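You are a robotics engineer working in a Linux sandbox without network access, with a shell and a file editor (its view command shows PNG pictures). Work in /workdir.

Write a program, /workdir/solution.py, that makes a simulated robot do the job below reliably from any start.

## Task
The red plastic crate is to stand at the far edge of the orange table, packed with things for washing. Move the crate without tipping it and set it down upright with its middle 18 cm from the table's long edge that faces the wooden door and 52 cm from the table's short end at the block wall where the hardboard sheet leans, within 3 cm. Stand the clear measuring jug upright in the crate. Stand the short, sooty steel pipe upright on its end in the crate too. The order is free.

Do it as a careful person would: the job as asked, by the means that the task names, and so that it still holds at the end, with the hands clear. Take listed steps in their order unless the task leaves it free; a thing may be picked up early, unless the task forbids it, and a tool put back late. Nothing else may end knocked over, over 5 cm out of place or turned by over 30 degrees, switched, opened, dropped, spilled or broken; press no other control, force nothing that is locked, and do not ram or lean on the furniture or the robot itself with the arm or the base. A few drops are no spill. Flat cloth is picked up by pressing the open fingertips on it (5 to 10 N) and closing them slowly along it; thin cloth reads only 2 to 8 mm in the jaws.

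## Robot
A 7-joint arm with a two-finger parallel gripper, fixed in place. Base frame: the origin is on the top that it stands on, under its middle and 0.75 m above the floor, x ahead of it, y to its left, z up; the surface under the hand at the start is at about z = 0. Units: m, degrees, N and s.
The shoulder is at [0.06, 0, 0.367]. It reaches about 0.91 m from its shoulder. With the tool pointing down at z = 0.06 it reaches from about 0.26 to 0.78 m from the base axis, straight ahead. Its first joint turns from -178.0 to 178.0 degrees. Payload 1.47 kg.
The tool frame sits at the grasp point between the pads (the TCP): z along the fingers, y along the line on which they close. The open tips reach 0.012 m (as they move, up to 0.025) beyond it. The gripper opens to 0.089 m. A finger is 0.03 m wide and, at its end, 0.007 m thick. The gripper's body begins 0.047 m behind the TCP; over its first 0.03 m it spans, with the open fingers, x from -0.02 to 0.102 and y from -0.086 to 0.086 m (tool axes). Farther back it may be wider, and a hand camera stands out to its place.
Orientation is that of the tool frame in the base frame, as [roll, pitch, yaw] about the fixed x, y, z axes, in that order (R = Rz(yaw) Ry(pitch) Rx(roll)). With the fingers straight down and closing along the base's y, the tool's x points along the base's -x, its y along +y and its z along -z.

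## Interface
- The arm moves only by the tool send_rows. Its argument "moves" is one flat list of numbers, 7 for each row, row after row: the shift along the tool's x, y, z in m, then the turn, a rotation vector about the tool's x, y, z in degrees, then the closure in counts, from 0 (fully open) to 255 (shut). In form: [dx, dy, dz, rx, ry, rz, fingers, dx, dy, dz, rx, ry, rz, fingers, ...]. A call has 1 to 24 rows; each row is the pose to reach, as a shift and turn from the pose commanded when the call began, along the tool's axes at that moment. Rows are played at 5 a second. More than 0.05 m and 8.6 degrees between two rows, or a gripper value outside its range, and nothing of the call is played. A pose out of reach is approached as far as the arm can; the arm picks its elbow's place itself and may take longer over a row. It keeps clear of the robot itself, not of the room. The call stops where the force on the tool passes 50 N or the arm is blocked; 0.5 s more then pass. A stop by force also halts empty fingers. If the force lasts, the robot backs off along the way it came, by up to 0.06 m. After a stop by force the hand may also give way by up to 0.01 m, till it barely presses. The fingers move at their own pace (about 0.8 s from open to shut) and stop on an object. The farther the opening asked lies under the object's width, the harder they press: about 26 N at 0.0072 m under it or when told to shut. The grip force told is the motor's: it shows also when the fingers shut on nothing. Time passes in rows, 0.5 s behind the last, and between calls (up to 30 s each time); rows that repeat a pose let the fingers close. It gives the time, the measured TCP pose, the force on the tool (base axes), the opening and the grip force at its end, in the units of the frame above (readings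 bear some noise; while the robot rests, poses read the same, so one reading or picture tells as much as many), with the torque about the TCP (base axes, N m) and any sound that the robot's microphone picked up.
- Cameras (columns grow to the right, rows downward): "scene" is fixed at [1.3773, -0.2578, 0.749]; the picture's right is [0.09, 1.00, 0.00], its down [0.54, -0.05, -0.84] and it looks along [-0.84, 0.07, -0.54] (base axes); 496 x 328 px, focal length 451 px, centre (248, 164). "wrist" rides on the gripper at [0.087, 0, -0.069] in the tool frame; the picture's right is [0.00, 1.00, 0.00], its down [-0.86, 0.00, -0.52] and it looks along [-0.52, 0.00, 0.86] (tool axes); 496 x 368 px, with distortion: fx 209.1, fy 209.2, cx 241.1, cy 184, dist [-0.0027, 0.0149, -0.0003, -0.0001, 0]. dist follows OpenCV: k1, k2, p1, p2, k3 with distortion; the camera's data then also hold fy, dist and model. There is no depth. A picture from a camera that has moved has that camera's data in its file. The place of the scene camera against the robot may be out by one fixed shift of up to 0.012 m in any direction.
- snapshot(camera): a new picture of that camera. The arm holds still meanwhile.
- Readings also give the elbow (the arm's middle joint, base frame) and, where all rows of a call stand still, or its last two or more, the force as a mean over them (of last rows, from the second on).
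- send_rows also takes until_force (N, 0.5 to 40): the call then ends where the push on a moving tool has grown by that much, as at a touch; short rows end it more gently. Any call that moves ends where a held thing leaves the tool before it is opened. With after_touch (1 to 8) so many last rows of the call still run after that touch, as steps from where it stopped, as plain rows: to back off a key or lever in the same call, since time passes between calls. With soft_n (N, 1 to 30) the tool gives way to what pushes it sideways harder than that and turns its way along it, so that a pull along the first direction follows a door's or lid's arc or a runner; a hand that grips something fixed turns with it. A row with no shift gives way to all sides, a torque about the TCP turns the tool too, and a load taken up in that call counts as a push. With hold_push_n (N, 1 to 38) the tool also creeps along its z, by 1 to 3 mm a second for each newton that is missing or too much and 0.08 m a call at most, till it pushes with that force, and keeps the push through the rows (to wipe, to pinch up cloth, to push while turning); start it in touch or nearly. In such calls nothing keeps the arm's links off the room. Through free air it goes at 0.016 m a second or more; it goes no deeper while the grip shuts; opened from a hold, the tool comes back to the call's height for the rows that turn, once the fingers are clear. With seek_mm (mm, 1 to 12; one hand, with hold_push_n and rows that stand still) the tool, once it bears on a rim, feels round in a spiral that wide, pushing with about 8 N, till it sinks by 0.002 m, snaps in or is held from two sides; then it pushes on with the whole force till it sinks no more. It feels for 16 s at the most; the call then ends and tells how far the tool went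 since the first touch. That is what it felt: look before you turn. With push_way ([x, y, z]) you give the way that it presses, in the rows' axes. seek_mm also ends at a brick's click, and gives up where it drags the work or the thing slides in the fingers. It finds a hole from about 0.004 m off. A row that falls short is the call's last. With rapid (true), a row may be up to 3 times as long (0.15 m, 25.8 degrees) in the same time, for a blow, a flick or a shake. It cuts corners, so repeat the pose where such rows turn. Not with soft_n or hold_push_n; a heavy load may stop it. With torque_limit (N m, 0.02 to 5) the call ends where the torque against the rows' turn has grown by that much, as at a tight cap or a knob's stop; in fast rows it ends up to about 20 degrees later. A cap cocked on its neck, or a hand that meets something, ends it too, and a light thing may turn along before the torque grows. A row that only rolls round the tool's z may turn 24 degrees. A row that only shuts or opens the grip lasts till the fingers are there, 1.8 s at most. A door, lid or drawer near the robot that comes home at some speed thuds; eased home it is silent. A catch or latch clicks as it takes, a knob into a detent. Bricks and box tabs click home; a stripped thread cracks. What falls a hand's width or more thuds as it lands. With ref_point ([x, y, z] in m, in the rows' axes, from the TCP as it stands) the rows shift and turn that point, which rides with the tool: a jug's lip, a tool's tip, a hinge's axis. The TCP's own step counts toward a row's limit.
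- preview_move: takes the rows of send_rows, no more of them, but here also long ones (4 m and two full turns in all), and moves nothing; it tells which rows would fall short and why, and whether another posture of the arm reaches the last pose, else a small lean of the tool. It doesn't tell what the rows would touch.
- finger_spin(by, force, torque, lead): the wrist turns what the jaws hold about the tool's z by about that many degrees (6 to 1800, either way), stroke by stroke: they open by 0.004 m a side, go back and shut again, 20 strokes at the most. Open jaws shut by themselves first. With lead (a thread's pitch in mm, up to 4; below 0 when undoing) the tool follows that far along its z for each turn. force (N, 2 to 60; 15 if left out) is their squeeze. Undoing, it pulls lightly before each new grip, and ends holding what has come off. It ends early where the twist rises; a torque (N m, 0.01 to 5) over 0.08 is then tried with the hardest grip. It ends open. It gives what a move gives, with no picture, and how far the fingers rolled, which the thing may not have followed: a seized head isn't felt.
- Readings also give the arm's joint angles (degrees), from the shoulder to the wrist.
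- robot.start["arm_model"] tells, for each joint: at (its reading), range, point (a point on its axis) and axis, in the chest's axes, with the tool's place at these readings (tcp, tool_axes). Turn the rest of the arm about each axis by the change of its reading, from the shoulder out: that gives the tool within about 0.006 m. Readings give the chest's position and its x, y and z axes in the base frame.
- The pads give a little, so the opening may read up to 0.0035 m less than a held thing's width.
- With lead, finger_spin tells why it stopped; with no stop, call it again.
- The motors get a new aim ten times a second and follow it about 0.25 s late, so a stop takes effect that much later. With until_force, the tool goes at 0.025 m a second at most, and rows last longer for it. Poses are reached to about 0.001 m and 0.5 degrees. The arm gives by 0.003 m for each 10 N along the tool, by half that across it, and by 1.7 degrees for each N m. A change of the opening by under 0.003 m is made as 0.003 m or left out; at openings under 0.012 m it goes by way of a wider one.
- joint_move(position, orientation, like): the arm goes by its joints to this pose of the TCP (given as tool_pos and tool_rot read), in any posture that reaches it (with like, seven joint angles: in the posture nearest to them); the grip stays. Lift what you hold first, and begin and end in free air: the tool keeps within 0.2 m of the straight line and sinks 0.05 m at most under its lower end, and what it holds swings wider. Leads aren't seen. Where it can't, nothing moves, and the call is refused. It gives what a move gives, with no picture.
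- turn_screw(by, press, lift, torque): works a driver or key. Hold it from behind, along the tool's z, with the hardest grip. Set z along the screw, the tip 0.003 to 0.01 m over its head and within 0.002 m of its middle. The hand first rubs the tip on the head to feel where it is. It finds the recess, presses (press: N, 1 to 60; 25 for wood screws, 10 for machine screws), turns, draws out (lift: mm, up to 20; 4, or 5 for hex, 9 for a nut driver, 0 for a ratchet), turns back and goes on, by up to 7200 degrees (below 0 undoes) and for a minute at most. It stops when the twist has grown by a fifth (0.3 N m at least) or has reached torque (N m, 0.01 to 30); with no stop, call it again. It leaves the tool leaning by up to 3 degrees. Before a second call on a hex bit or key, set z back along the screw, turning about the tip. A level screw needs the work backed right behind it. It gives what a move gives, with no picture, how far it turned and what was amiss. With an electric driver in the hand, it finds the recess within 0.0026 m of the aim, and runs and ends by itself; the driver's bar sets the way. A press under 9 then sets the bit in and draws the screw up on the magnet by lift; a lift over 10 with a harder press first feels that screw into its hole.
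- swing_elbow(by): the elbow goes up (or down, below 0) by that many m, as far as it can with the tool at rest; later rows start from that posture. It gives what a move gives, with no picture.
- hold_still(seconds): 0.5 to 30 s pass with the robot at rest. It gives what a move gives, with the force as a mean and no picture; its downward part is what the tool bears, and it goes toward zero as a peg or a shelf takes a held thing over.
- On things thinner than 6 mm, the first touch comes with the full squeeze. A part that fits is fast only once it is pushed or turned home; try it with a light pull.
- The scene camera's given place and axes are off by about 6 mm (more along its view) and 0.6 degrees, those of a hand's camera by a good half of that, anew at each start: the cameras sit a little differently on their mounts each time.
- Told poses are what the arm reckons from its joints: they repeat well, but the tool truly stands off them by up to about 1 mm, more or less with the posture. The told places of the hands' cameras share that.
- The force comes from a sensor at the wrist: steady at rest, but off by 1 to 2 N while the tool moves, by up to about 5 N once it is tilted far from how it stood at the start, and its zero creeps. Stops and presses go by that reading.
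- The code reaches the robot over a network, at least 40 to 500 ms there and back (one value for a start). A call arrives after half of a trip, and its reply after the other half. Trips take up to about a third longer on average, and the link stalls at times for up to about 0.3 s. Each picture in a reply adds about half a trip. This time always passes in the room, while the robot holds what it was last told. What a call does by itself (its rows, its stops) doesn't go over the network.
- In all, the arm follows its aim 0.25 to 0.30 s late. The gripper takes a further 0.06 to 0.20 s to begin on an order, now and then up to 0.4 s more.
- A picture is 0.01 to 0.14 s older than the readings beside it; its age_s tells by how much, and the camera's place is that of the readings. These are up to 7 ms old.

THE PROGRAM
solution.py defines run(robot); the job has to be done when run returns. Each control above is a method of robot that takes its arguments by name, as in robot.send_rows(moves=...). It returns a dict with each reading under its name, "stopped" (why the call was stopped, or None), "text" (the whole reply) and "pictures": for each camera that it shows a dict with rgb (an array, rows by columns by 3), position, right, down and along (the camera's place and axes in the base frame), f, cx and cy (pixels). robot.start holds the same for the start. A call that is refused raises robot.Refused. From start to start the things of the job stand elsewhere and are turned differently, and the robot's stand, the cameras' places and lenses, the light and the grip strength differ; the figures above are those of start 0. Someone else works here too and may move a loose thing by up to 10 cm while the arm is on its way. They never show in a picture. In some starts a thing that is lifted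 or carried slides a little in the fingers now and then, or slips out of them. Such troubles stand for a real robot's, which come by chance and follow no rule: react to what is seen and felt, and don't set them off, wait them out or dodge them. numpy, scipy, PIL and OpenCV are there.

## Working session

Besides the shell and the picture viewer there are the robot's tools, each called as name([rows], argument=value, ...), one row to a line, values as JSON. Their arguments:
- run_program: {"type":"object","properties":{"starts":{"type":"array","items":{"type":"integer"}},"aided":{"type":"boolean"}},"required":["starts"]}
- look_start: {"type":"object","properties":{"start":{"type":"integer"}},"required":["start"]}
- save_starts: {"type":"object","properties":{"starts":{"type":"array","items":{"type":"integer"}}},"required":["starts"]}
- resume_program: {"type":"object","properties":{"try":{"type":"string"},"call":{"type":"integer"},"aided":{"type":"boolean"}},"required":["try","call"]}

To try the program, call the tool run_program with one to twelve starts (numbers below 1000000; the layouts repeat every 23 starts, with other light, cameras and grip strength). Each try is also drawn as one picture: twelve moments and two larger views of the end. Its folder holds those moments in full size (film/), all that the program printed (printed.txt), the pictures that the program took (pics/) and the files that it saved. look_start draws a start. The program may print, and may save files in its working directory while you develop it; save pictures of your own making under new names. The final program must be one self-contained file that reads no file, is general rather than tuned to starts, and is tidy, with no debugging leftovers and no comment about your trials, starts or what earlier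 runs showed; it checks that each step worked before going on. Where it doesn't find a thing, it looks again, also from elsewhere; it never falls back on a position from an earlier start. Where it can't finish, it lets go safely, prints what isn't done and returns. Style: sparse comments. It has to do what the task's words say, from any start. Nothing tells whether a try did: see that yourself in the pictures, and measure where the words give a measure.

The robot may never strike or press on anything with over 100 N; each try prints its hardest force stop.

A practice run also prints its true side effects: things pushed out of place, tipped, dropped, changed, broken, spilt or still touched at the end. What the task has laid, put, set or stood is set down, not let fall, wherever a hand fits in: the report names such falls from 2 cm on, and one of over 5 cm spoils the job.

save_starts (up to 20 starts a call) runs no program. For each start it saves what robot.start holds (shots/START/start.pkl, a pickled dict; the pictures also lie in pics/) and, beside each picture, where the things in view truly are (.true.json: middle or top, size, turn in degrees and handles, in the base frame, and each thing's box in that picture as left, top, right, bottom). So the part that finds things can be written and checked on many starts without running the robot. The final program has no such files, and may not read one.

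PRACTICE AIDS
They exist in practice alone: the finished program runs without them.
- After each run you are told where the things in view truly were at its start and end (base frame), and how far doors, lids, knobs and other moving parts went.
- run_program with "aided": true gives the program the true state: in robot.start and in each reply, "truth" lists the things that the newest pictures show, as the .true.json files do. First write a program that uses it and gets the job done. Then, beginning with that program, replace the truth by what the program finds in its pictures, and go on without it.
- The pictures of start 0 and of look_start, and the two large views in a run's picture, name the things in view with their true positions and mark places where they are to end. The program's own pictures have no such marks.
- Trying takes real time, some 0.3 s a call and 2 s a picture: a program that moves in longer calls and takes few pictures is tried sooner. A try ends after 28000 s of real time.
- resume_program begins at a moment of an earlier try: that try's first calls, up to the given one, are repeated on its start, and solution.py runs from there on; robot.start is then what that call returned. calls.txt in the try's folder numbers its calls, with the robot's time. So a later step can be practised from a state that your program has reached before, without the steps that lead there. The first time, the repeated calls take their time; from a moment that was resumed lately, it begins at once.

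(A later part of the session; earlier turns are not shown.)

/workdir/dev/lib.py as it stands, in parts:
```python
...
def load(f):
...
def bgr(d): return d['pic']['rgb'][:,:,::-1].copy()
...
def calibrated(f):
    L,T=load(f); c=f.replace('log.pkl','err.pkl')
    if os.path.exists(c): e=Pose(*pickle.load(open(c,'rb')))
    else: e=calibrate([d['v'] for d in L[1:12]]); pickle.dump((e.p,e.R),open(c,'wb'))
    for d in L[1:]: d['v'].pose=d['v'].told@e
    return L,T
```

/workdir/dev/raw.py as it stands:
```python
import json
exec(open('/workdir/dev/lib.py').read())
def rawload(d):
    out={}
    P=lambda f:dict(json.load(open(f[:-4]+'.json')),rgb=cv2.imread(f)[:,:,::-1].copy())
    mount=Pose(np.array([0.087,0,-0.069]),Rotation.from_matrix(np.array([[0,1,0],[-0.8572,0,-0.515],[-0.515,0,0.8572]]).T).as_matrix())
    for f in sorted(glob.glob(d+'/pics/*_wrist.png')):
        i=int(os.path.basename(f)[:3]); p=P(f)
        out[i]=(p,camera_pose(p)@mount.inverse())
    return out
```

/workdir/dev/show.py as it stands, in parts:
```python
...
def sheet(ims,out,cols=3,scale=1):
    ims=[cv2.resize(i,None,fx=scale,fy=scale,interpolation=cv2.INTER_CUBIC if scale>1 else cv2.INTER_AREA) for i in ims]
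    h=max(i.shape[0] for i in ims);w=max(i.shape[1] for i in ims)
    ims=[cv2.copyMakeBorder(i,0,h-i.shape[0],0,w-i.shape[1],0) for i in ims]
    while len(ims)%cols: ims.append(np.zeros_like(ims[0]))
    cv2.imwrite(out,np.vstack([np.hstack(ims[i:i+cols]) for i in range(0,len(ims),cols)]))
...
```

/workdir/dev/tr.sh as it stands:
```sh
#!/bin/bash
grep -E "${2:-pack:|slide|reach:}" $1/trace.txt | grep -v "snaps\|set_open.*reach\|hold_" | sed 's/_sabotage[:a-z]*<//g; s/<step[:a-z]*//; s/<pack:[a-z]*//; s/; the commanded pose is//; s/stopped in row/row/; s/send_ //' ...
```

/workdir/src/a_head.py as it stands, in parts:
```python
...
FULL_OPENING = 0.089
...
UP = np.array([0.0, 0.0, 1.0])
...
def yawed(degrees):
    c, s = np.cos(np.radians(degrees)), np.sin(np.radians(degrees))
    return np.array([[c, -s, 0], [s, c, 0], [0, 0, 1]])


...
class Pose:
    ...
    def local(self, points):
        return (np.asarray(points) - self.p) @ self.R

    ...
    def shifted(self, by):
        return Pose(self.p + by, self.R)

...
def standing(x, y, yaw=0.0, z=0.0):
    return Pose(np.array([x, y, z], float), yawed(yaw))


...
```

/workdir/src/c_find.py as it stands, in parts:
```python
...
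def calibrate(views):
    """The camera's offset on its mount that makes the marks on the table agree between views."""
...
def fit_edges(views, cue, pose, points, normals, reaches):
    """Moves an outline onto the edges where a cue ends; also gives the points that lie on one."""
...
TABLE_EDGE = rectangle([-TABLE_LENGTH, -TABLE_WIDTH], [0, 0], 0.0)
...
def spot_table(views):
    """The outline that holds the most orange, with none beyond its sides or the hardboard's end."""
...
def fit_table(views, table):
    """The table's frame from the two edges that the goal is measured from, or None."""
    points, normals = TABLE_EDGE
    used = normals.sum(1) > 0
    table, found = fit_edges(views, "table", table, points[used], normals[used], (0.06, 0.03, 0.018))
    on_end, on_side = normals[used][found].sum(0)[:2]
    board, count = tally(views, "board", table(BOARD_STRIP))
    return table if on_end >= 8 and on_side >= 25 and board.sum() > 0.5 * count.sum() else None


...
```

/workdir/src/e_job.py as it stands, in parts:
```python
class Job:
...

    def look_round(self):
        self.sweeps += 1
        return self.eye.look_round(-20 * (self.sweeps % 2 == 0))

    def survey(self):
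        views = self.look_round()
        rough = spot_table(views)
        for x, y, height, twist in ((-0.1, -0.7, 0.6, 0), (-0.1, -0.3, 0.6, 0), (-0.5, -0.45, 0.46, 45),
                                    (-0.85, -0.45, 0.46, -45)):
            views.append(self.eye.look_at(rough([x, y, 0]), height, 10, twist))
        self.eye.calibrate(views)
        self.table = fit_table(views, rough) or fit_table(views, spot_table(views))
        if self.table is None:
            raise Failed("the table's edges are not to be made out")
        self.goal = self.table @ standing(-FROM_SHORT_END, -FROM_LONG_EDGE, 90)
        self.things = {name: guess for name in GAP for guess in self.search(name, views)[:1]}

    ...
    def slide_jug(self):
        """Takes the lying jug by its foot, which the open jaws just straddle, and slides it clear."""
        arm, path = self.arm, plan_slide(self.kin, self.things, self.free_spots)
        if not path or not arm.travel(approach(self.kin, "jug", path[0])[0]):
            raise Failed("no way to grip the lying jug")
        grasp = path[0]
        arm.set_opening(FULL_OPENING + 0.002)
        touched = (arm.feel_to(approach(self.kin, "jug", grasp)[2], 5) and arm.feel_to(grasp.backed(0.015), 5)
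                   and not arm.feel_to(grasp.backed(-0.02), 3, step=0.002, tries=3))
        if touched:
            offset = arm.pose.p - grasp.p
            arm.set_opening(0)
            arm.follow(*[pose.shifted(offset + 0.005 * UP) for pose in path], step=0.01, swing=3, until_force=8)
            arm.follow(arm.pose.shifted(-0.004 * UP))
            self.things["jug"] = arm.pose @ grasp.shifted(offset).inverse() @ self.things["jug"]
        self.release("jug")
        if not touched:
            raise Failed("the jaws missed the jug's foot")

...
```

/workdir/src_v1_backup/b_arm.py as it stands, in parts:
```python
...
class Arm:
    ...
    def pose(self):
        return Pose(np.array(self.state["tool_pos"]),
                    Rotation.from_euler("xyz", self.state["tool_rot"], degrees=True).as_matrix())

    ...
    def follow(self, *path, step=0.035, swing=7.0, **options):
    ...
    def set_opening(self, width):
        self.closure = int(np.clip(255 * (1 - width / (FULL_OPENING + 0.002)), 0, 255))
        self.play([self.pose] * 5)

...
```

```bash
cd /workdir; dev/tr.sh runs/019_start212 "pack:|slide|reach:|move_crate" 170 | head -70; cat > /tmp/t.py <<'EOF'
exec(open('dev/lib.py').read())
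L,T=load('runs/019_start212/log.pkl'); print(T.p,T.yaw)
idx=[i for i,d in enumerate(L) if 'survey' in d['tag'] or 'look_round' in d['tag']]; print(idx)
for a in (1,):
    V=[d['v'] for d in L[a:a+10]]; r=spot_table(V[:6]); print('rough',r.p,r.yaw); e=calibrate(V); print(e.p)
    for v in V: v.pose=v.told@e
    r2=spot_table(V); print(r2.p,r2.yaw,fit_table(V,r),fit_table(V,r2))
    sheet([bgr(d) for d in L[a:a+12]],'/tmp/sheet.png',4,0.7)
EOF
python /tmp/t.py
```

```text
163 joint travel<move_crate t420 [0.5247, -0.041, 0.2899] F[-0.3, 0.2, 0.4] o0.0328
166 feel_to<reach:crate<move_crate t425 [0.5248, -0.04, 0.2357] F[-0.4, 0.2, 0.6] o0.0541
168 feel_to<reach:crate<move_crate t427 [0.5257, -0.0398, 0.2016] F[-0.1, 0.2, 0.7] o0.0541
170 feel_to<reach:crate<move_crate t431 [0.5264, -0.0396, 0.1451] F[-0.7, 0.7, 3.0] o0.0541 STOP row 4: the force on the tool changed by as much as was aske |jug ([0.63, 
171 reach:crate<move_crate t432 [0.5255, -0.0398, 0.1939] F[-0.2, 0.0, 0.6] o0.0541 |jug ([0.63, -0.09, 0.06], -86.0, 86, -0.037)
187 joint travel<move_crate t454 [0.5248, -0.0416, 0.2902] F[-0.1, 0.2, 0.5] o0.0541
190 feel_to<reach:crate<move_crate t459 [0.5252, -0.0412, 0.2357] F[-0.1, 0.4, 0.5] o0.0541
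192 feel_to<reach:crate<move_crate t461 [0.5252, -0.0407, 0.2011] F[-0.1, 0.2, 0.7] o0.0541
194 feel_to<reach:crate<move_crate t465 [0.5261, -0.0396, 0.1452] F[-1.0, 0.4, 2.5] o0.0541 STOP row 4: the force on the tool changed by as much as was aske |jug ([0.63, 
195 reach:crate<move_crate t466 [0.5257, -0.0399, 0.1944] F[0.1, 0.1, 0.4] o0.0541
267 joint travel<move_crate t569 [0.5249, -0.0394, 0.2898] F[-0.3, 0.3, 0.6] o0.0541
270 feel_to<reach:crate<move_crate t574 [0.5246, -0.0403, 0.2366] F[-0.1, 0.4, 0.9] o0.0541
272 feel_to<reach:crate<move_crate t576 [0.5253, -0.0406, 0.2006] F[-0.3, 0.4, 0.8] o0.0541
274 feel_to<reach:crate<move_crate t579 [0.5263, -0.0398, 0.1451] F[-1.0, 0.8, 2.0] o0.0541 STOP row 4: the force on the tool changed by as much as was aske |jug ([0.63, 
275 reach:crate<move_crate t580 [0.5253, -0.0397, 0.1945] F[-0.3, 0.2, 0.4] o0.0541
291 joint travel<move_crate t604 [0.5252, -0.04, 0.2899] F[-0.5, 0.3, 0.9] o0.0541
294 feel_to<reach:crate<move_crate t609 [0.5248, -0.0407, 0.2362] F[-0.3, 0.4, 1.0] o0.0541
296 feel_to<reach:crate<move_crate t611 [0.5247, -0.04, 0.2005] F[-0.4, 0.5, 1.2] o0.0541
298 feel_to<reach:crate<move_crate t614 [0.5258, -0.0402, 0.145] F[-0.9, 0.6, 2.8] o0.0541 STOP row 4: the force on the tool changed by as much as was aske |jug ([0.629, 
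299 reach:crate<move_crate t616 [0.5256, -0.04, 0.1946] F[-0.1, 0.4, 0.9] o0.0541 |jug ([0.63, -0.081, 0.06], -77.0, 86, -0.037)
341 joint travel t675 [0.2416, -0.2792, 0.2908] F[-0.3, 0.4, 0.9] o0.0541
344 feel_to<reach:pipe t682 [0.2426, -0.2808, 0.1739] F[-0.4, 0.4, 1.0] o0.0828
346 feel_to<reach:pipe t684 [0.2401, -0.2815, 0.1407] F[-0.1, 0.4, 1.4] o0.0828
348 feel_to<reach:pipe t687 [0.2405, -0.2817, 0.0838] F[-0.4, 0.3, 1.1] o0.0828
350 set_opening t692 [0.2404, -0.2815, 0.0838] F[-0.7, 0.3, 1.3] o0.0411
351 pack:pipe<_run_code t693 [0.2405, -0.2818, 0.1134] F[-0.6, 0.5, -0.1] o0.0411 |pipe ([0.239, -0.279, 0.088], -78.0, 0, 0.03)
353 pack:pipe<_run_code t700 [0.6173, -0.0858, 0.2936] F[-0.7, 0.6, 0.1] o0.0411 |pipe ([0.616, -0.083, 0.268], -91.0, 0, 0.21)
354 pack:pipe<_run_code t702 [0.6953, 0.0688, 0.2932] F[-0.6, 0.2, 0.4] o0.0411 |pipe ([0.695, 0.071, 0.267], -95.0, 0, 0.209)
356 pack:pipe<_run_code t705 [0.6937, 0.0688, 0.1267] F[-0.5, 0.4, 0.8] o0.0411 |pipe ([0.693, 0.072, 0.101], -95.0, 0, 0.043)
357 feel_to<set_down:pipe t709 [0.6945, 0.0683, 0.0959] F[-0.6, 0.4, 1.5] o0.0411 STOP row 18: the force on the tool changed by as much as was ask |pipe ([0.694, 0.071, 0
358 feel_to<set_down:pipe t710 [0.695, 0.0684, 0.0959] F[-0.6, 0.5, 1.5] o0.0411 STOP row 3: the force on the tool changed by as much as was aske
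359 set_opening<release:pipe t712 [0.6949, 0.0684, 0.0959] F[-0.6, 0.6, 1.1] o0.0624
360 release:pipe t714 [0.6937, 0.0685, 0.1636] F[-0.5, 0.4, 0.9] o0.0624
361 rise<release:pipe t715 [0.6944, 0.0689, 0.2904] F[-0.6, 0.5, 1.1] o0.0624
376 joint travel<slide_jug t740 [0.6929, -0.0508, 0.2897] F[-1.0, 0.4, 0.9] o0.0624
377 set_opening<slide_jug t742 [0.6929, -0.0508, 0.29] F[-1.1, 0.5, 1.2] o0.0884
378 feel_to<slide_jug t747 [0.6919, -0.0516, 0.1838] F[-1.0, 0.5, 1.2] o0.0884
379 feel_to<slide_jug t751 [0.6862, -0.0534, 0.1089] F[-0.7, 0.6, 1.2] o0.0884
380 feel_to<slide_jug t753 [0.6866, -0.0531, 0.1008] F[-1.1, 0.3, 2.1] o0.0887 STOP row 7: the force on the tool changed by as much as was aske |jug ([0.628, -0.082, 0.06
381 feel_to<slide_jug t754 [0.6865, -0.0528, 0.1007] F[-0.6, 0.4, 1.8] o0.0887 STOP row 3: the force on the tool changed by as much as was aske |jug ([0.628, -0.081, 0.06
382 set_opening<slide_jug t756 [0.687, -0.0529, 0.1033] F[-0.7, 1.0, 4.5] o0.0869 |jug ([0.628, -0.081, 0.061], -78.0, 86, -0.034)
383 slide_jug t761 [0.6781, 0.0207, 0.1085] F[0.3, -1.4, 6.9] o0.0819 |jug ([0.673, -0.046, 0.062], -18.0, 86, -0.031)
384 slide_jug t762 [0.6785, 0.0208, 0.1084] F[-2.5, -0.9, 13.6] o0.0819 |jug ([0.674, -0.046, 0.061], -18.0, 86, -0.032)
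385 set_opening<release:jug<slide_jug t765 [0.6792, 0.0216, 0.1104] F[-0.9, 0.7, 0.8] o0.0887 |jug ([0.678, -0.047, 0.06], -18.0, 86, -0.037)
386 release:jug<slide_jug t766 [0.6773, 0.0284, 0.1655] F[-0.5, 0.7, 0.9] o0.0887
387 rise<release:jug<slide_jug t768 [0.6771, 0.0281, 0.2902] F[-0.7, 0.7, 0.9] o0.0887
402 joint travel t796 [0.6538, -0.1443, 0.2894] F[-1.1, 1.2, 1.0] o0.0887
404 feel_to<reach:jug t803 [0.6544, -0.1439, 0.1744] F[-0.9, 0.8, 1.3] o0.0337
405 feel_to<reach:jug t805 [0.6671, -0.1399, 0.1434] F[-0.8, 1.1, 0.8] o0.0337
406 feel_to<reach:jug t808 [0.6869, -0.1314, 0.0955] F[-0.8, 0.9, 1.0] o0.0337 STOP row 3: the force on the tool changed by as much as was aske |jug ([0.68, -0.047, 0.06]
408 set_opening t812 [0.6877, -0.1321, 0.0961] F[-0.7, 0.7, 3.1] o0.0068 |jug ([0.677, -0.044, 0.06], -21.0, 86, -0.037)
409 pack:jug<_run_code t814 [0.6865, -0.1302, 0.125] F[-1.0, 1.0, -0.8] o0.0065 |jug ([0.671, -0.045, 0.084], -20.0, 83, -0.016)
411 pack:jug<_run_code t821 [0.6951, -0.0904, 0.3613] F[-0.6, 0.8, -1.6] o0.0065 |jug ([0.654, -0.124, 0.281], -23.0, 3, 0.204)
412 feel_to<set_down:jug t828 [0.6941, -0.091, 0.1923] F[-0.7, 0.8, -1.4] o0.0065 |jug ([0.653, -0.126, 0.113], -23.0, 4, 0.035)
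413 feel_to<set_down:jug t832 [0.6956, -0.09, 0.1662] F[-0.5, 0.8, 0.7] o0.0065 STOP row 16: the force on the tool changed by as much as was ask |jug ([0.654, -0.125, 0.0
414 feel_to<set_down:jug t834 [0.6948, -0.09, 0.1663] F[0.1, 1.0, 1.1] o0.0065 STOP row 4: the force on the tool changed by as much as was aske
415 set_opening<release:jug t836 [0.6948, -0.09, 0.1663] F[-0.4, 0.7, 0.0] o0.0328 |jug ([0.651, -0.128, 0.085], -21.0, 0, 0.012)
416 release:jug t837 [0.6728, -0.0314, 0.1892] F[-0.3, 0.5, 0.0] o0.0328
417 rise<release:jug t838 [0.6725, -0.0309, 0.2894] F[-0.5, 0.8, -0.1] o0.0328
[0.33 0.   0.  ] 0.0
[1, 2, 3, 4, 5, 6, 7, 8, 9, 10, 11, 12, 13, 14, 15, 16, 17, 18, 19, 20, 21, 22, 23, 24, 25, 26, 27, 28, 29, 30, 31, 32, 33, 34, 35, 36, 37, 38, 39, 40, 41, 42, 43, 44, 45, 46, 47, 48, 49, 50, 51, 52, 53, 54, 55, 56, 57, 58, 59, 60, 61, 62, 63, 70, 71, 72, 73, 74, 75, 101, 102, 103, 104, 105, 106, 107, 150, 151, 152, 153, 154, 155]
rough [1.185 0.15  0.   ] 0.0
[ 0.002 -0.003 -0.003]
[1.17 0.15 0.  ] 0.0 None None
```

View /tmp/sheet.png

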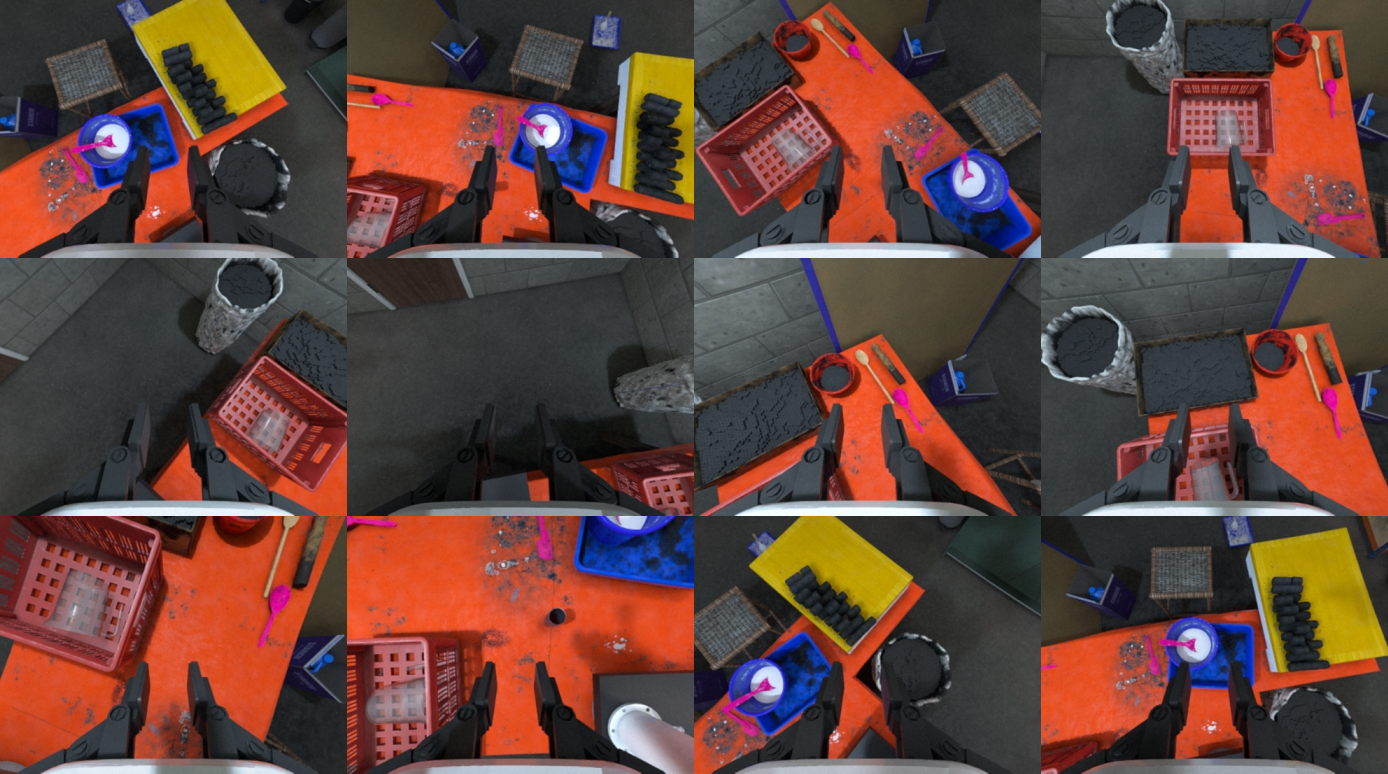

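```bash
cd /workdir; cat > dev/table_bench.py <<'EOF'
exec(open('dev/raw.py').read())
def cases():
    for f in sorted(glob.glob(sys.argv[1])):
        L,T=calibrated(f); V=[]
        for d in L[1:]:
            if not('survey' in d['tag'] or 'look_round' in d['tag']) or len(V)>=int(sys.argv[2]): break
            V.append(d['v'])
        if T: yield f[5:-8],V,T@standing(0.85,0.14)
for tag,V,T in cases():
    r=Pose(T.p+[0.012,-0.01,0],yawed(T.yaw+1)); P,N=TABLE_EDGE; used=N.sum(1)>0
    t,found=fit_edges(V,'table',r,P[used],N[used],(0.06,0.03,0.018)); a,b=N[used][found].sum(0)[:2]
    g=lambda t:T.local(t([-0.52,-0.18,0]))[:2]+[0.52,0.18]
    xs=P[used][found&(N[used][:,1]>0)][:,0]
    used2=N[:,0]>=0; t2,f2=fit_edges(V,'table',r,P[used2],N[used2],(0.06,0.03,0.018))
    print(tag,'L%d'%(int(tag.split('start')[1])%23),int(a),int(b),xs.min().round(2) if len(xs) else 0,xs.max().round(2) if len(xs) else 0,(1000*g(t)).round(),'| both',int((N[used2][f2][:,1]<0).sum()),(1000*g(t2)).round())
EOF
python dev/table_bench.py 'runs/01[3-9]*/log.pkl' 10
```

```text
013_start46 L0 22 50 -1.07 -0.28 [-3. -6.] | both 110 [-11.  -8.]
013_start47 L1 23 74 -1.06 -0.28 [-3. -5.] | both 113 [-14.  -5.]
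013_start49 L3 24 49 -1.08 -0.24 [-2. -3.] | both 111 [-11.  -5.]
013_start50 L4 22 44 -1.05 -0.25 [-4. -6.] | both 114 [-12.  -7.]
013_start52 L6 21 41 -1.06 -0.29 [ 2. -7.] | both 109 [-7. -9.]
013_start55 L9 23 44 -1.09 -0.28 [-1. -6.] | both 110 [-11.  -6.]
013_start58 L12 29 68 -0.96 -0.29 [-4. -3.] | both 113 [-12.  -5.]
013_start60 L14 23 44 -1.06 -0.25 [ 1. -6.] | both 110 [-12. -10.]
013_start61 L15 22 43 -1.06 -0.28 [-3. -4.] | both 114 [-12.  -5.]
013_start64 L18 22 41 -1.06 -0.28 [-7. -6.] | both 116 [-15.  -6.]
013_start66 L20 28 32 -0.96 -0.28 [-5. -5.] | both 111 [-12.  -7.]
013_start67 L21 30 30 -0.96 -0.28 [-5. -8.] | both 115 [-11.  -9.]
014_start47 L1 24 76 -1.06 -0.28 [-4. -5.] | both 113 [-15.  -5.]
014_start77 L8 40 80 -1.38 -0.29 [-7. -9.] | both 55 [-7. -9.]
014_start80 L11 22 42 -1.06 -0.25 [ 3. -6.] | both 111 [-10. -10.]
014_start85 L16 43 100 -1.38 -0.28 [-3. -3.] | both 33 [-2. -4.]
014_start88 L19 43 84 -1.38 -0.24 [-4. -4.] | both 35 [-2. -6.]
014_start91 L22 22 41 -1.06 -0.28 [-2. -7.] | both 110 [-12.  -7.]
015_start104 L12 31 68 -0.96 -0.29 [-0. -4.] | both 112 [-7. -7.]
015_start106 L14 23 43 -1.06 -0.26 [-2. -8.] | both 115 [-12.  -7.]
015_start107 L15 23 44 -1.07 -0.29 [-0. -4.] | both 110 [-11.  -5.]
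015_start93 L1 22 76 -1.06 -0.28 [-3. -6.] | both 108 [-14.  -8.]
015_start95 L3 24 45 -1.09 -0.29 [-1. -8.] | both 107 [-11.  -7.]
015_start96 L4 23 44 -1.06 -0.28 [-2. -6.] | both 111 [-11.  -8.]
015_start98 L6 22 46 -1.06 -0.29 [-0. -5.] | both 109 [-11.  -7.]
015_start99 L7 42 82 -1.38 -0.25 [-6. -9.] | both 53 [-6. -8.]
017_start210 L3 24 47 -1.09 -0.28 [-2. -5.] | both 110 [-12.  -6.]
017_start212 L5 28 32 -0.97 -0.26 [ 3. -5.] | both 115 [-4. -9.]
017_start214 L7 43 84 -1.38 -0.25 [-4. -4.] | both 46 [-3. -5.]
017_start216 L9 23 46 -1.08 -0.25 [-2. -5.] | both 112 [-12.  -6.]
017_start218 L11 22 43 -1.07 -0.29 [-1. -7.] | both 117 [-14.  -8.]
017_start219 L12 28 71 -0.96 -0.26 [-3. -5.] | both 114 [-10.  -7.]
017_start221 L14 24 43 -1.06 -0.28 [-4. -4.] | both 114 [-14.  -5.]
017_start223 L16 42 104 -1.38 -0.25 [-4. -6.] | both 51 [-4. -6.]
018_start210 L3 24 47 -1.09 -0.28 [-3. -5.] | both 110 [-12.  -6.]
018_start212 L5 28 32 -0.97 -0.26 [ 0. -6.] | both 115 [-7. -8.]
018_start216 L9 23 46 -1.08 -0.25 [-2. -5.] | both 113 [-11.  -6.]
019_start212 L5 29 2 -0.3 -0.22 [ -1. -97.] | both 112 [-7. -9.]
```

```bash
cd /workdir; python - <<'EOF'
def sub(f,a,b):
    s=open(f).read(); assert s.count(a)==1,(f,a,s.count(a)); open(f,'w').write(s.replace(a,b))
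J='src/e_job.py'
sub(J,'''(-0.5, -0.45, 0.46, 45),
                                    (-0.85, -0.45, 0.46, -45)):''','''(-0.5, -0.45, 0.46, 45),
                                    (-0.85, -0.45, 0.46, -45), (-0.85, 0.0, 0.5, 0)):''')
sub(J,'''    def look_round(self):
''','''    def look_round(self):
        self.arm.set_opening(FULL_OPENING)
''')
sub(J,'''            arm.follow(*[pose.shifted(offset + 0.005 * UP) for pose in path], step=0.01, swing=3, until_force=8)
            arm.follow(arm.pose.shifted(-0.004 * UP))
''','''            arm.follow(*[pose.shifted(offset + 0.002 * UP) for pose in path], step=0.01, swing=3, until_force=8)
''')
sub(J,'FULL_OPENING + 0.002','FULL_OPENING')
sub('src/c_find.py','on_side >= 25','on_side >= 18')
sub('src/b_arm.py','''        self.closure = int(np.clip(255 * (1 - width / (FULL_OPENING + 0.002)), 0, 255))
''','''        self.closure = int(255 * (1 - width / (FULL_OPENING + 0.002))) if width < FULL_OPENING else 0
''')
EOF
dev/build.sh resume
```

```text
1224 lines
```

resume_program(try="017_start216", call=88, aided=true)

```text
start 216: the program ran to its end; ended at 605 s after 226 calls; force stops 0; side effects: measuring jug tipped; measuring jug was dropped, not set down; picture: runs/020_start216/film.png
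truly, at the start (base frame, m): plastic crate middle [0.291, -0.376, 0.085], turned 45.0 degrees; bare back strip top [0.304, -0.304, 0.0], turned -45.0 degrees; measuring jug middle [0.229, -0.759, 0.073], turned 148.0 degrees; crate top [0.291, -0.376, 0.012], turned 45.0 degrees; steel pipe mould middle [0.025, -0.598, 0.058], turned -99.0 degrees; charcoal lump middle [-0.078, -0.526, 0.004], turned -45.0 degrees; starch lump middle [0.002, -0.661, 0.004], turned 105.0 degrees; pink spatula middle [-0.162, -0.651, 0.003], turned 53.0 degrees; pink rice paddle middle [-0.29, -0.538, 0.066], turned 125.0 degrees; purple mixing bowl middle [-0.314, -0.504, 0.055], turned -45.0 degrees; starch lump middle [-0.065, -0.733, 0.003], turned 55.0 degrees
truly, at the end (base frame, m): plastic crate middle [0.503, -0.569, 0.085], turned 45.0 degrees; bare back strip top [0.304, -0.304, 0.0], turned -45.0 degrees; measuring jug middle [0.498, -0.501, 0.06], turned 68.0 degrees; crate top [0.503, -0.569, 0.012], turned 45.0 degrees; steel pipe mould middle [0.405, -0.594, 0.07], turned -83.0 degrees
Setback: no way to grip the lying jug
Setback: no way to grip the lying jug
Setback: no way to grip the lying jug
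Setback: no way to grip the lying jug
Setback: no way to grip the lying jug
Setback: no way to grip the lying jug
Setback: no way to grip the lying jug
Setback: no way to grip the lying jug
Setback: no way to grip the lying jug
Setback: no way to grip the lying jug
Setback: no way to grip the lying jug
Setback: no way to grip the lying jug
Not done: the jug does not stand in the crate
```

resume_program(try="017_start221", call=88, aided=true)

```text
start 221: the program ran to its end; ended at 636 s after 267 calls; force stops 0; side effects: measuring jug tipped; measuring jug was dropped, not set down; measuring jug was let fall 23 cm into its place; picture: runs/021_start221/film.png
truly, at the start (base frame, m): plastic crate middle [0.604, -0.048, 0.085], turned 90.0 degrees; bare back strip top [0.43, 0.0, 0.0], turned 0.0 degrees; measuring jug middle [0.672, -0.39, 0.073], turned -11.0 degrees; crate top [0.604, -0.048, 0.012], turned 90.0 degrees; steel pipe mould middle [0.334, -0.336, 0.058], turned -26.0 degrees
truly, at the end (base frame, m): plastic crate middle [0.765, -0.044, 0.085], turned 90.0 degrees; bare back strip top [0.43, 0.0, 0.0], turned 0.0 degrees; measuring jug middle [0.805, -0.112, 0.06], turned -48.0 degrees; crate top [0.765, -0.044, 0.012], turned 90.0 degrees; steel pipe mould middle [0.712, 0.027, 0.07], turned 30.0 degrees
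Setback: no way to grip the lying jug
Setback: no way to grip the lying jug
Setback: no way to grip the lying jug
Setback: no way to grip the lying jug
Setback: no way to grip the lying jug
Setback: no way to grip the lying jug
Setback: no way to grip the lying jug
Setback: no way to grip the lying jug
Setback: no way to grip the lying jug
Setback: no way to grip the lying jug
Setback: no way to grip the lying jug
Setback: no way to grip the lying jug
Not done: the jug does not stand in the crate
```

resume_program(try="017_start210", call=79, aided=true)

```text
start 210: the program ran to its end; ended at 890 s after 359 calls; force stops 0; side effects: measuring jug tipped; picture: runs/022_start210/film.png
truly, at the start (base frame, m): plastic crate middle [0.32, -0.379, 0.085], turned 45.0 degrees; bare back strip top [0.304, -0.304, 0.0], turned -45.0 degrees; measuring jug middle [0.209, -0.752, 0.073], turned -53.0 degrees; crate top [0.32, -0.379, 0.012], turned 45.0 degrees; steel pipe mould middle [-0.005, -0.276, 0.058], turned -120.0 degrees
truly, at the end (base frame, m): plastic crate middle [0.505, -0.569, 0.085], turned 45.0 degrees; bare back strip top [0.304, -0.304, 0.0], turned -45.0 degrees; measuring jug middle [0.107, -0.848, 0.048], turned -62.0 degrees; crate top [0.505, -0.569, 0.012], turned 45.0 degrees; steel pipe mould middle [0.537, -0.499, 0.07], turned -63.0 degrees; charcoal briquette middle [-0.524, -0.135, 0.151], turned -50.0 degrees; charcoal briquette middle [-0.551, -0.167, 0.151], turned -50.0 degrees; charcoal briquette middle [-0.539, -0.151, 0.122], turned -50.0 degrees; charcoal briquette middle [-0.599, -0.239, 0.151], turned -50.0 degrees; charcoal briquette middle [-0.6, -0.173, 0.151], turned -50.0 degrees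; charcoal briquette middle [-0.522, -0.106, 0.122], turned -50.0 degrees; charcoal briquette middle [-0.583, -0.162, 0.122], turned -50.0 degrees; charcoal briquette middle [-0.5, -0.068, 0.122], turned -50.0 degrees; charcoal briquette middle [-0.605, -0.2, 0.122], turned -50.0 degrees; charcoal briquette middle [-0.641, -0.253, 0.151], turned -50.0 degrees; charcoal briquette middle [-0.586, -0.094, 0.122], turned -50.0 degrees
Setback: the hand met something on its way to the jug
Setback: the jug is not to be seen
Setback: no way to grip the lying jug
Setback: the hand met something on its way to the jug
Setback: the hand met something on its way to the jug
Setback: the hand met something on its way to the jug
Setback: the hand met something on its way to the jug
Setback: the hand met something on its way to the jug
Setback: the hand met something on its way to the jug
Setback: the hand met something on its way to the jug
Setback: the hand met something on its way to the jug
Setback: the hand met something on its way to the jug
Not done: the jug does not stand in the crate
```

```bash
cd /workdir; ls; wc -l src/*; cat dev/build.sh; cat src/a_head.py src/b_arm.py
```

```text
dev
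fallback_v1.py
pics
runs
shots
solution.py
src
src_aided_backup
src_v1_backup
start0
  121 src/a_head.py
  140 src/b_arm.py
  300 src/c_find.py
   93 src/c_view.py
  248 src/d_plan.py
  270 src/e_job.py
 1172 total
#!/bin/bash
cd /workdir
python - "$@" <<'PY'
import sys,re
parts=[open(f'src/{n}.py').read().strip('\n') for n in ['a_head','b_arm','c_view','c_find','d_plan','e_job']]
s='\n\n\n'.join(parts)+'\n'
if sys.argv[1:]!=['final']: s+=''.join(open(f'dev/{n}.py').read() for n in sys.argv[1:]+['tail'])
open('solution.py','w').write(s); compile(s,'solution.py','exec'); print(len(s.split('\n')),'lines')
PY
"""Moves the red crate to its place on the orange table and stands the pipe and the jug in it."""
from dataclasses import dataclass
from itertools import combinations, islice, product

import cv2
import numpy as np
from scipy.ndimage import map_coordinates
from scipy.optimize import least_squares
from scipy.spatial.transform import Rotation

FROM_LONG_EDGE, FROM_SHORT_END = 0.18, 0.52
TABLE_LENGTH, TABLE_WIDTH = 1.40, 0.84

CRATE_HALF = np.array([0.20, 0.15])
CRATE_INNER = np.array([0.181, 0.131])
CRATE_HEIGHT, CRATE_FLOOR = 0.17, 0.012
PIPE_RADIUS, PIPE_HEIGHT = 0.0205, 0.116
JUG_FOOT, JUG_RIM, JUG_HEIGHT = 0.047, 0.060, 0.145
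RADII = {"pipe": (PIPE_RADIUS, PIPE_RADIUS), "jug": (JUG_FOOT, JUG_RIM)}
HEIGHT = {"crate": CRATE_HEIGHT, "pipe": PIPE_HEIGHT, "jug": JUG_HEIGHT}

FULL_OPENING = 0.089
TRAVEL_HEIGHT = 0.29
UP = np.array([0.0, 0.0, 1.0])


class Failed(Exception):
    """A step did not work."""


def turn(axis, degrees):
    return Rotation.from_rotvec(np.asarray(axis, float) * degrees, degrees=True).as_matrix()


def yawed(degrees):
    c, s = np.cos(np.radians(degrees)), np.sin(np.radians(degrees))
    return np.array([[c, -s, 0], [s, c, 0], [0, 0, 1]])


def heading(degrees):
    return yawed(degrees)[:, 0]


def bearing(v):
    return np.degrees(np.arctan2(v[1], v[0]))


def wrap(degrees, period=360):
    return (degrees + period / 2) % period - period / 2


def pointing(yaw, tilt=0.0):
    """Tool axes: camera side toward yaw, fingers down and swung that way by tilt."""
    return yawed(yaw) @ turn([0, -1, 0], tilt) @ np.diag([1.0, -1.0, -1.0])


def grid(*axes):
    return np.array(list(product(*axes)), float)


def ring(radius, z, count=24):
    a = np.arange(count) * 2 * np.pi / count
    return np.stack([radius * np.cos(a), radius * np.sin(a), np.full(count, z)], 1)


@dataclass
class Pose:
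    p: np.ndarray
    R: np.ndarray

    def __call__(self, points):
        return np.asarray(points) @ self.R.T + self.p

    def __matmul__(self, other):
        return Pose(self(other.p), self.R @ other.R)

    def local(self, points):
        return (np.asarray(points) - self.p) @ self.R

    def inverse(self):
        return Pose(-self.p @ self.R, self.R.T)

    def shifted(self, by):
        return Pose(self.p + by, self.R)

    def backed(self, by):
        return self.shifted(-by * self.R[:, 2])

    @property
    def yaw(self):
        return bearing(self.R[:, 0])

    @property
    def upright(self):
        return self.R[2, 2] > 0.9


def standing(x, y, yaw=0.0, z=0.0):
    return Pose(np.array([x, y, z], float), yawed(yaw))


def lying(name, x, y, yaw, z):
    """On its side at height z, with its middle over x, y and its mouth toward yaw."""
    foot, mouth = RADII[name]
    R = yawed(yaw) @ turn([0, 1, 0], np.degrees(np.arctan2(HEIGHT[name], mouth - foot)))
    return Pose([x, y, z + (foot + mouth) / 2] - R[:, 2] * HEIGHT[name] / 2, R)


def middle(name, pose):
    return pose(HEIGHT[name] / 2 * UP)


def between(a, b, share):
    swing = Rotation.from_matrix(b.R @ a.R.T).as_rotvec()
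    return Pose(a.p + share * (b.p - a.p), Rotation.from_rotvec(share * swing).as_matrix() @ a.R)


def distance(a, b):
    return float(np.linalg.norm((a.p - b.p)[:2]))


class Kinematics:
    def __init__(self, start):
        model, chest = start["arm_model"], np.array(start["chest position"])
        self.zero = np.radians(model["at"])
        self.points = np.array(model["point"]) + chest
        self.axes = np.array(model["axis"]) / np.linalg.norm(model["axis"], axis=1)[:, None]
        self.tool = Pose(np.array(model["tcp"]) + chest, np.array(model["tool_axes"]).T)
        self.pivot = self.points[0] * [1, 1, 0]
        low, high = np.array(model["range"]).T
        # Keeps off the joint stops, a stretched or folded elbow and the post behind the arm.
        self.low = np.radians(np.maximum(low + 4, [-150, -48, -60, 32, -120, -80, -166]))
        self.high = np.radians(np.minimum(high - 4, [150, 100, 60, 180, 120, 150, 166]))

    def polar(self, p):
        return bearing(p - self.pivot), float(np.linalg.norm((p - self.pivot)[:2]))

    def at(self, azimuth, radius, z):
        return self.pivot + radius * heading(azimuth) + z * UP

    def forward(self, q):
        R, t = np.tile(np.eye(3), (len(q), 1, 1)), np.zeros((len(q), 3))
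        points, axes = [], []
        for point, axis, angle in zip(self.points, self.axes, (q - self.zero).T):
            points.append(R @ point + t)
            axes.append(R @ axis)
            R = R @ Rotation.from_rotvec(angle[:, None] * axis).as_matrix()
            t = points[-1] - R @ point
        return R @ self.tool.p + t, R @ self.tool.R, np.stack(points, 1), np.stack(axes, 1)

    def solve(self, poses):
        """Elbow-up joint angles in degrees for each pose, NaN where there are none."""
        p, R = np.array([x.p for x in poses]), np.array([x.R for x in poses])
        q = np.tile(np.radians([0.0, 0, 0, 100, 0, 70, 0]), (len(p), 1))
        q[:, 0] = np.arctan2(p[:, 1] - self.pivot[1], p[:, 0] - self.pivot[0])
        D = self.forward(q)[1].transpose(0, 2, 1) @ R
        q[:, 6] = np.arctan2(D[:, 1, 0] - D[:, 0, 1], D[:, 0, 0] + D[:, 1, 1])
        result, active = np.full_like(q, np.nan), np.arange(len(p))
        for _ in range(30):
            q = np.clip(q, self.low, self.high)
            t, Q, points, axes = self.forward(q)
            swing = Rotation.from_matrix(R[active] @ Q.transpose(0, 2, 1)).as_rotvec()
            error = np.hstack([p[active] - t, 0.3 * swing, -0.1 * q[:, 2:3]])
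            done = np.abs(error).max(1) < 5e-4
            result[active[done]] = np.degrees(q[done])
            if done.all():
                break
            J = np.concatenate([np.cross(axes, t[:, None] - points), 0.3 * axes, np.zeros((len(q), 7, 1))], 2)
            J[:, 2, 6] = 0.1
            step = np.linalg.solve(J @ J.transpose(0, 2, 1) + 2e-4 * np.eye(7), J @ error[..., None])[..., 0]
            q = (q + step / np.maximum(1, np.abs(step).max(1, keepdims=True) / 0.5))[~done]
            active = active[~done]
        return result

    def followed(self, paths):
        """For equally long paths: how many poses of each the arm can pass in a row."""
        q = self.solve([pose for path in paths for pose in path]).reshape(len(paths), -1, 7)
        jumps = np.abs(np.diff(q, axis=1, prepend=q[:, :1])).max(2)
        return np.cumprod(jumps < 75, axis=1).sum(1)


class Arm:
    def __init__(self, robot):
        self.robot, self.kin = robot, Kinematics(robot.start)
        self.state, self.closure = robot.start, 0

    @property
    def pose(self):
        return Pose(np.array(self.state["tool_pos"]),
                    Rotation.from_euler("xyz", self.state["tool_rot"], degrees=True).as_matrix())

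    @property
    def opening(self):
        return self.state["opening"]

    def play(self, poses, **options):
        """Plays poses as rows; False if the arm was stopped."""
        for first in range(0, len(poses), 24):
            origin = self.pose if first == 0 else poses[first - 1]
            rows = []
            for pose in poses[first:first + 24]:
                step = origin.inverse() @ pose
                rows += [*step.p, *Rotation.from_matrix(step.R).as_rotvec(degrees=True), self.closure]
            self.state = self.robot.send_rows(moves=[float(x) for x in rows], **options)
            if self.state["stopped"]:
                return False
        return True

    def follow(self, *path, step=0.035, swing=7.0, **options):
        poses, last = [], self.pose
        for pose in path:
            angle = np.degrees(Rotation.from_matrix(last.R.T @ pose.R).magnitude())
            count = int(max(np.linalg.norm(pose.p - last.p) / step, angle / swing)) + 1
            poses += [between(last, pose, (i + 1) / count) for i in range(count)]
            last = pose
        return self.play(poses, **options)

    def feel_to(self, pose, force, step=0.02, tries=1):
        """Goes there unless something is in the way; further tries make sure of a touch."""
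        for _ in range(tries):
            start = self.pose
            if self.follow(pose, step=step, until_force=force) or np.linalg.norm(self.pose.p - start.p) < 0.004:
                break
        return np.linalg.norm(self.pose.p - pose.p) < 0.004

    def set_opening(self, width):
        self.closure = int(255 * (1 - width / (FULL_OPENING + 0.002))) if width < FULL_OPENING else 0
        self.play([self.pose] * 5)

    def force(self):
        self.state = self.robot.hold_still(seconds=1.5)
        return np.array(self.state["contact_force"])

    def rise(self):
        """Up to travel height, leaning toward the middle of the reach if need be."""
        pose = self.pose
        if pose.p[2] < TRAVEL_HEIGHT - 0.015:
            azimuth, radius = self.kin.polar(pose.p)
            inward = np.sign(0.45 - radius) * heading(azimuth)
            ends = [pose.shifted((TRAVEL_HEIGHT - pose.p[2]) * UP + by * inward) for by in (0, 0.03, 0.06, 0.1)]
            self.follow(ends[int(np.argmax(np.isfinite(self.kin.solve(ends)[:, 0])))])

    def travel(self, pose):
        """Through free air by the joints; False if there is no way."""
        self.rise()
        halfway = Pose(self.kin.at(self.kin.polar(pose.p)[0], 0.45, 0.45), pointing(self.kin.polar(pose.p)[0]))
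        return self.joint_move(pose) or (self.joint_move(halfway) and self.joint_move(pose))

    def joint_move(self, pose):
        joints = self.kin.solve([pose])[0]
        if np.isnan(joints[0]):
            return False
        try:
            self.state = self.robot.joint_move(
                position=pose.p.tolist(), like=joints.tolist(),
                orientation=Rotation.from_matrix(pose.R).as_euler("xyz", degrees=True).tolist())
        except self.robot.Refused:
            return False
        return not self.state["stopped"]
```

```bash
cd /workdir; cat src/c_view.py
```

```text
def camera_pose(picture):
    axes = np.array([picture["right"], picture["down"], picture["along"]], float).T
    return Pose(np.array(picture["position"], float), Rotation.from_matrix(axes).as_matrix())


class View:
    """A wrist picture with its colour cues; the hand's own pixels count as unseen."""

    def __init__(self, picture, tool, opening):
        self.told = self.pose = camera_pose(picture)
        self.focal = np.array([picture["f"], picture.get("fy", picture["f"])])
        self.centre = np.array([picture["cx"], picture["cy"]]) - 0.5
        self.dist = np.array(picture.get("dist", np.zeros(5)), float)
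        self.rgb = cv2.GaussianBlur(np.asarray(picture["rgb"], np.float32), (0, 0), 0.6)
        red, green, blue = np.moveaxis(self.rgb, -1, 0)
        redness, warmth = 1 - green / (red + 1), (green - blue) / (red + 8)
        self.haze = blue / (red + 8)
        self.reddish = ramp(redness, 0.25, 0.35) * ramp(red, 20, 35) * ramp(warmth, -0.2, -0.12)
        lit = self.reddish > 0.5
        tint, level = (np.percentile(warmth[lit], 70), np.percentile(red[lit], 85)) if lit.any() else (0.15, 200)
        tint = np.clip(tint, 0.1, 0.19)
        orange = ramp(warmth, 0.4 * tint, 0.75 * tint)
        self.table = self.reddish * orange * ramp(redness, 0.4, 0.5)
        self.crate = self.reddish * (1 - orange)
        self.board = ramp(warmth, tint, tint + 0.05) * ramp(warmth, 0.55, 0.45) * ramp(redness, 0.35, 0.28)
        self.light = red / level
        self.seen = np.ones(self.rgb.shape[:2], np.uint8)
        self.seen[int(0.87 * len(self.seen)):] = 0
        half = opening / 2
        for side in (-1, 1):
            pad = grid([-0.018, 0.018], [half - 0.003, half + 0.013], [-0.03, 0.028 - 0.15 * opening])
            links = np.vstack([grid([-0.02, 0.02], [half, half + 0.024], [-0.012 - 0.15 * opening]),
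                               grid([-0.02, 0.02], [half - 0.012, half + 0.055], [-0.06])])
            for part in (pad, links):
                corners = self.project(tool(part * [1, side, 1]))[0]
                cv2.fillConvexPoly(self.seen, cv2.convexHull(corners.astype(np.int32)), 0)

    def project(self, points):
        local = self.pose.local(points)
        ahead = local[..., 2] > 0.005
        xy = local[..., :2] / np.maximum(local[..., 2:], 0.005)
        r2 = np.minimum((xy ** 2).sum(-1, keepdims=True), 2.6)
        k1, k2, p1, p2, k3 = self.dist
        xy = xy * (1 + r2 * (k1 + r2 * (k2 + r2 * k3)) + 2 * xy @ [[p2], [p1]]) + r2 * [p2, p1]
        return xy * self.focal + self.centre, ahead

    def sample(self, image, points):
        """The image's values at these points of the room, NaN where they are unseen."""
        pixels, ahead = self.project(points)
        at = np.moveaxis(pixels, -1, 0)[::-1]
        seen = ahead & (map_coordinates(self.seen, at, order=0) > 0)
        return np.where(seen, map_coordinates(image, at, order=1), np.nan).astype(np.float32)

    def pixel_size(self, point):
        return float(np.linalg.norm(point - self.pose.p)) / self.focal[0]


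class Eye:
    def __init__(self, robot, arm):
        self.robot, self.arm = robot, arm
        self.mount = arm.pose.inverse() @ camera_pose(robot.start["pictures"]["wrist"])
        self.error = standing(0, 0)

    def take(self):
        view = View(self.robot.snapshot(camera="wrist")["pictures"]["wrist"], self.arm.pose, self.arm.opening)
        view.pose = view.told @ self.error
        return view

    def calibrate(self, views):
        self.error = calibrate(views)
        for view in views:
            view.pose = view.told @ self.error

    def look_at(self, target, height, slant=0, twist=0):
        """A view of the target from that height, as near to that slant and twist as the arm allows."""
        kin = self.arm.kin
        azimuth = kin.polar(target)[0]
        options = []
        for yaw, angle in product((0, -45, 45, -90, 90, -150, 150), range(-30, 61, 10)):
            R = pointing(azimuth + yaw, angle + 21)
            camera = target - (height - target[2]) * (np.tan(np.radians(angle)) * heading(azimuth + yaw) - UP)
            options.append((abs(angle - slant) + abs(yaw - twist) / 12, Pose(camera - R @ self.mount.p, R)))
        poses = [pose for _, pose in sorted(options, key=lambda option: option[0])]
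        for pose in [pose for pose, q in zip(poses, kin.solve(poses)) if q[3] < 160][:8]:
            if self.arm.travel(pose):
                return self.take()
        raise Failed("no place to look from")

    def look_round(self, offset=0):
        return [self.take() for azimuth in range(offset - 120, 101, 40)
                if self.arm.travel(Pose(self.arm.kin.at(azimuth, 0.45, 0.6), pointing(azimuth, 40)))]
```

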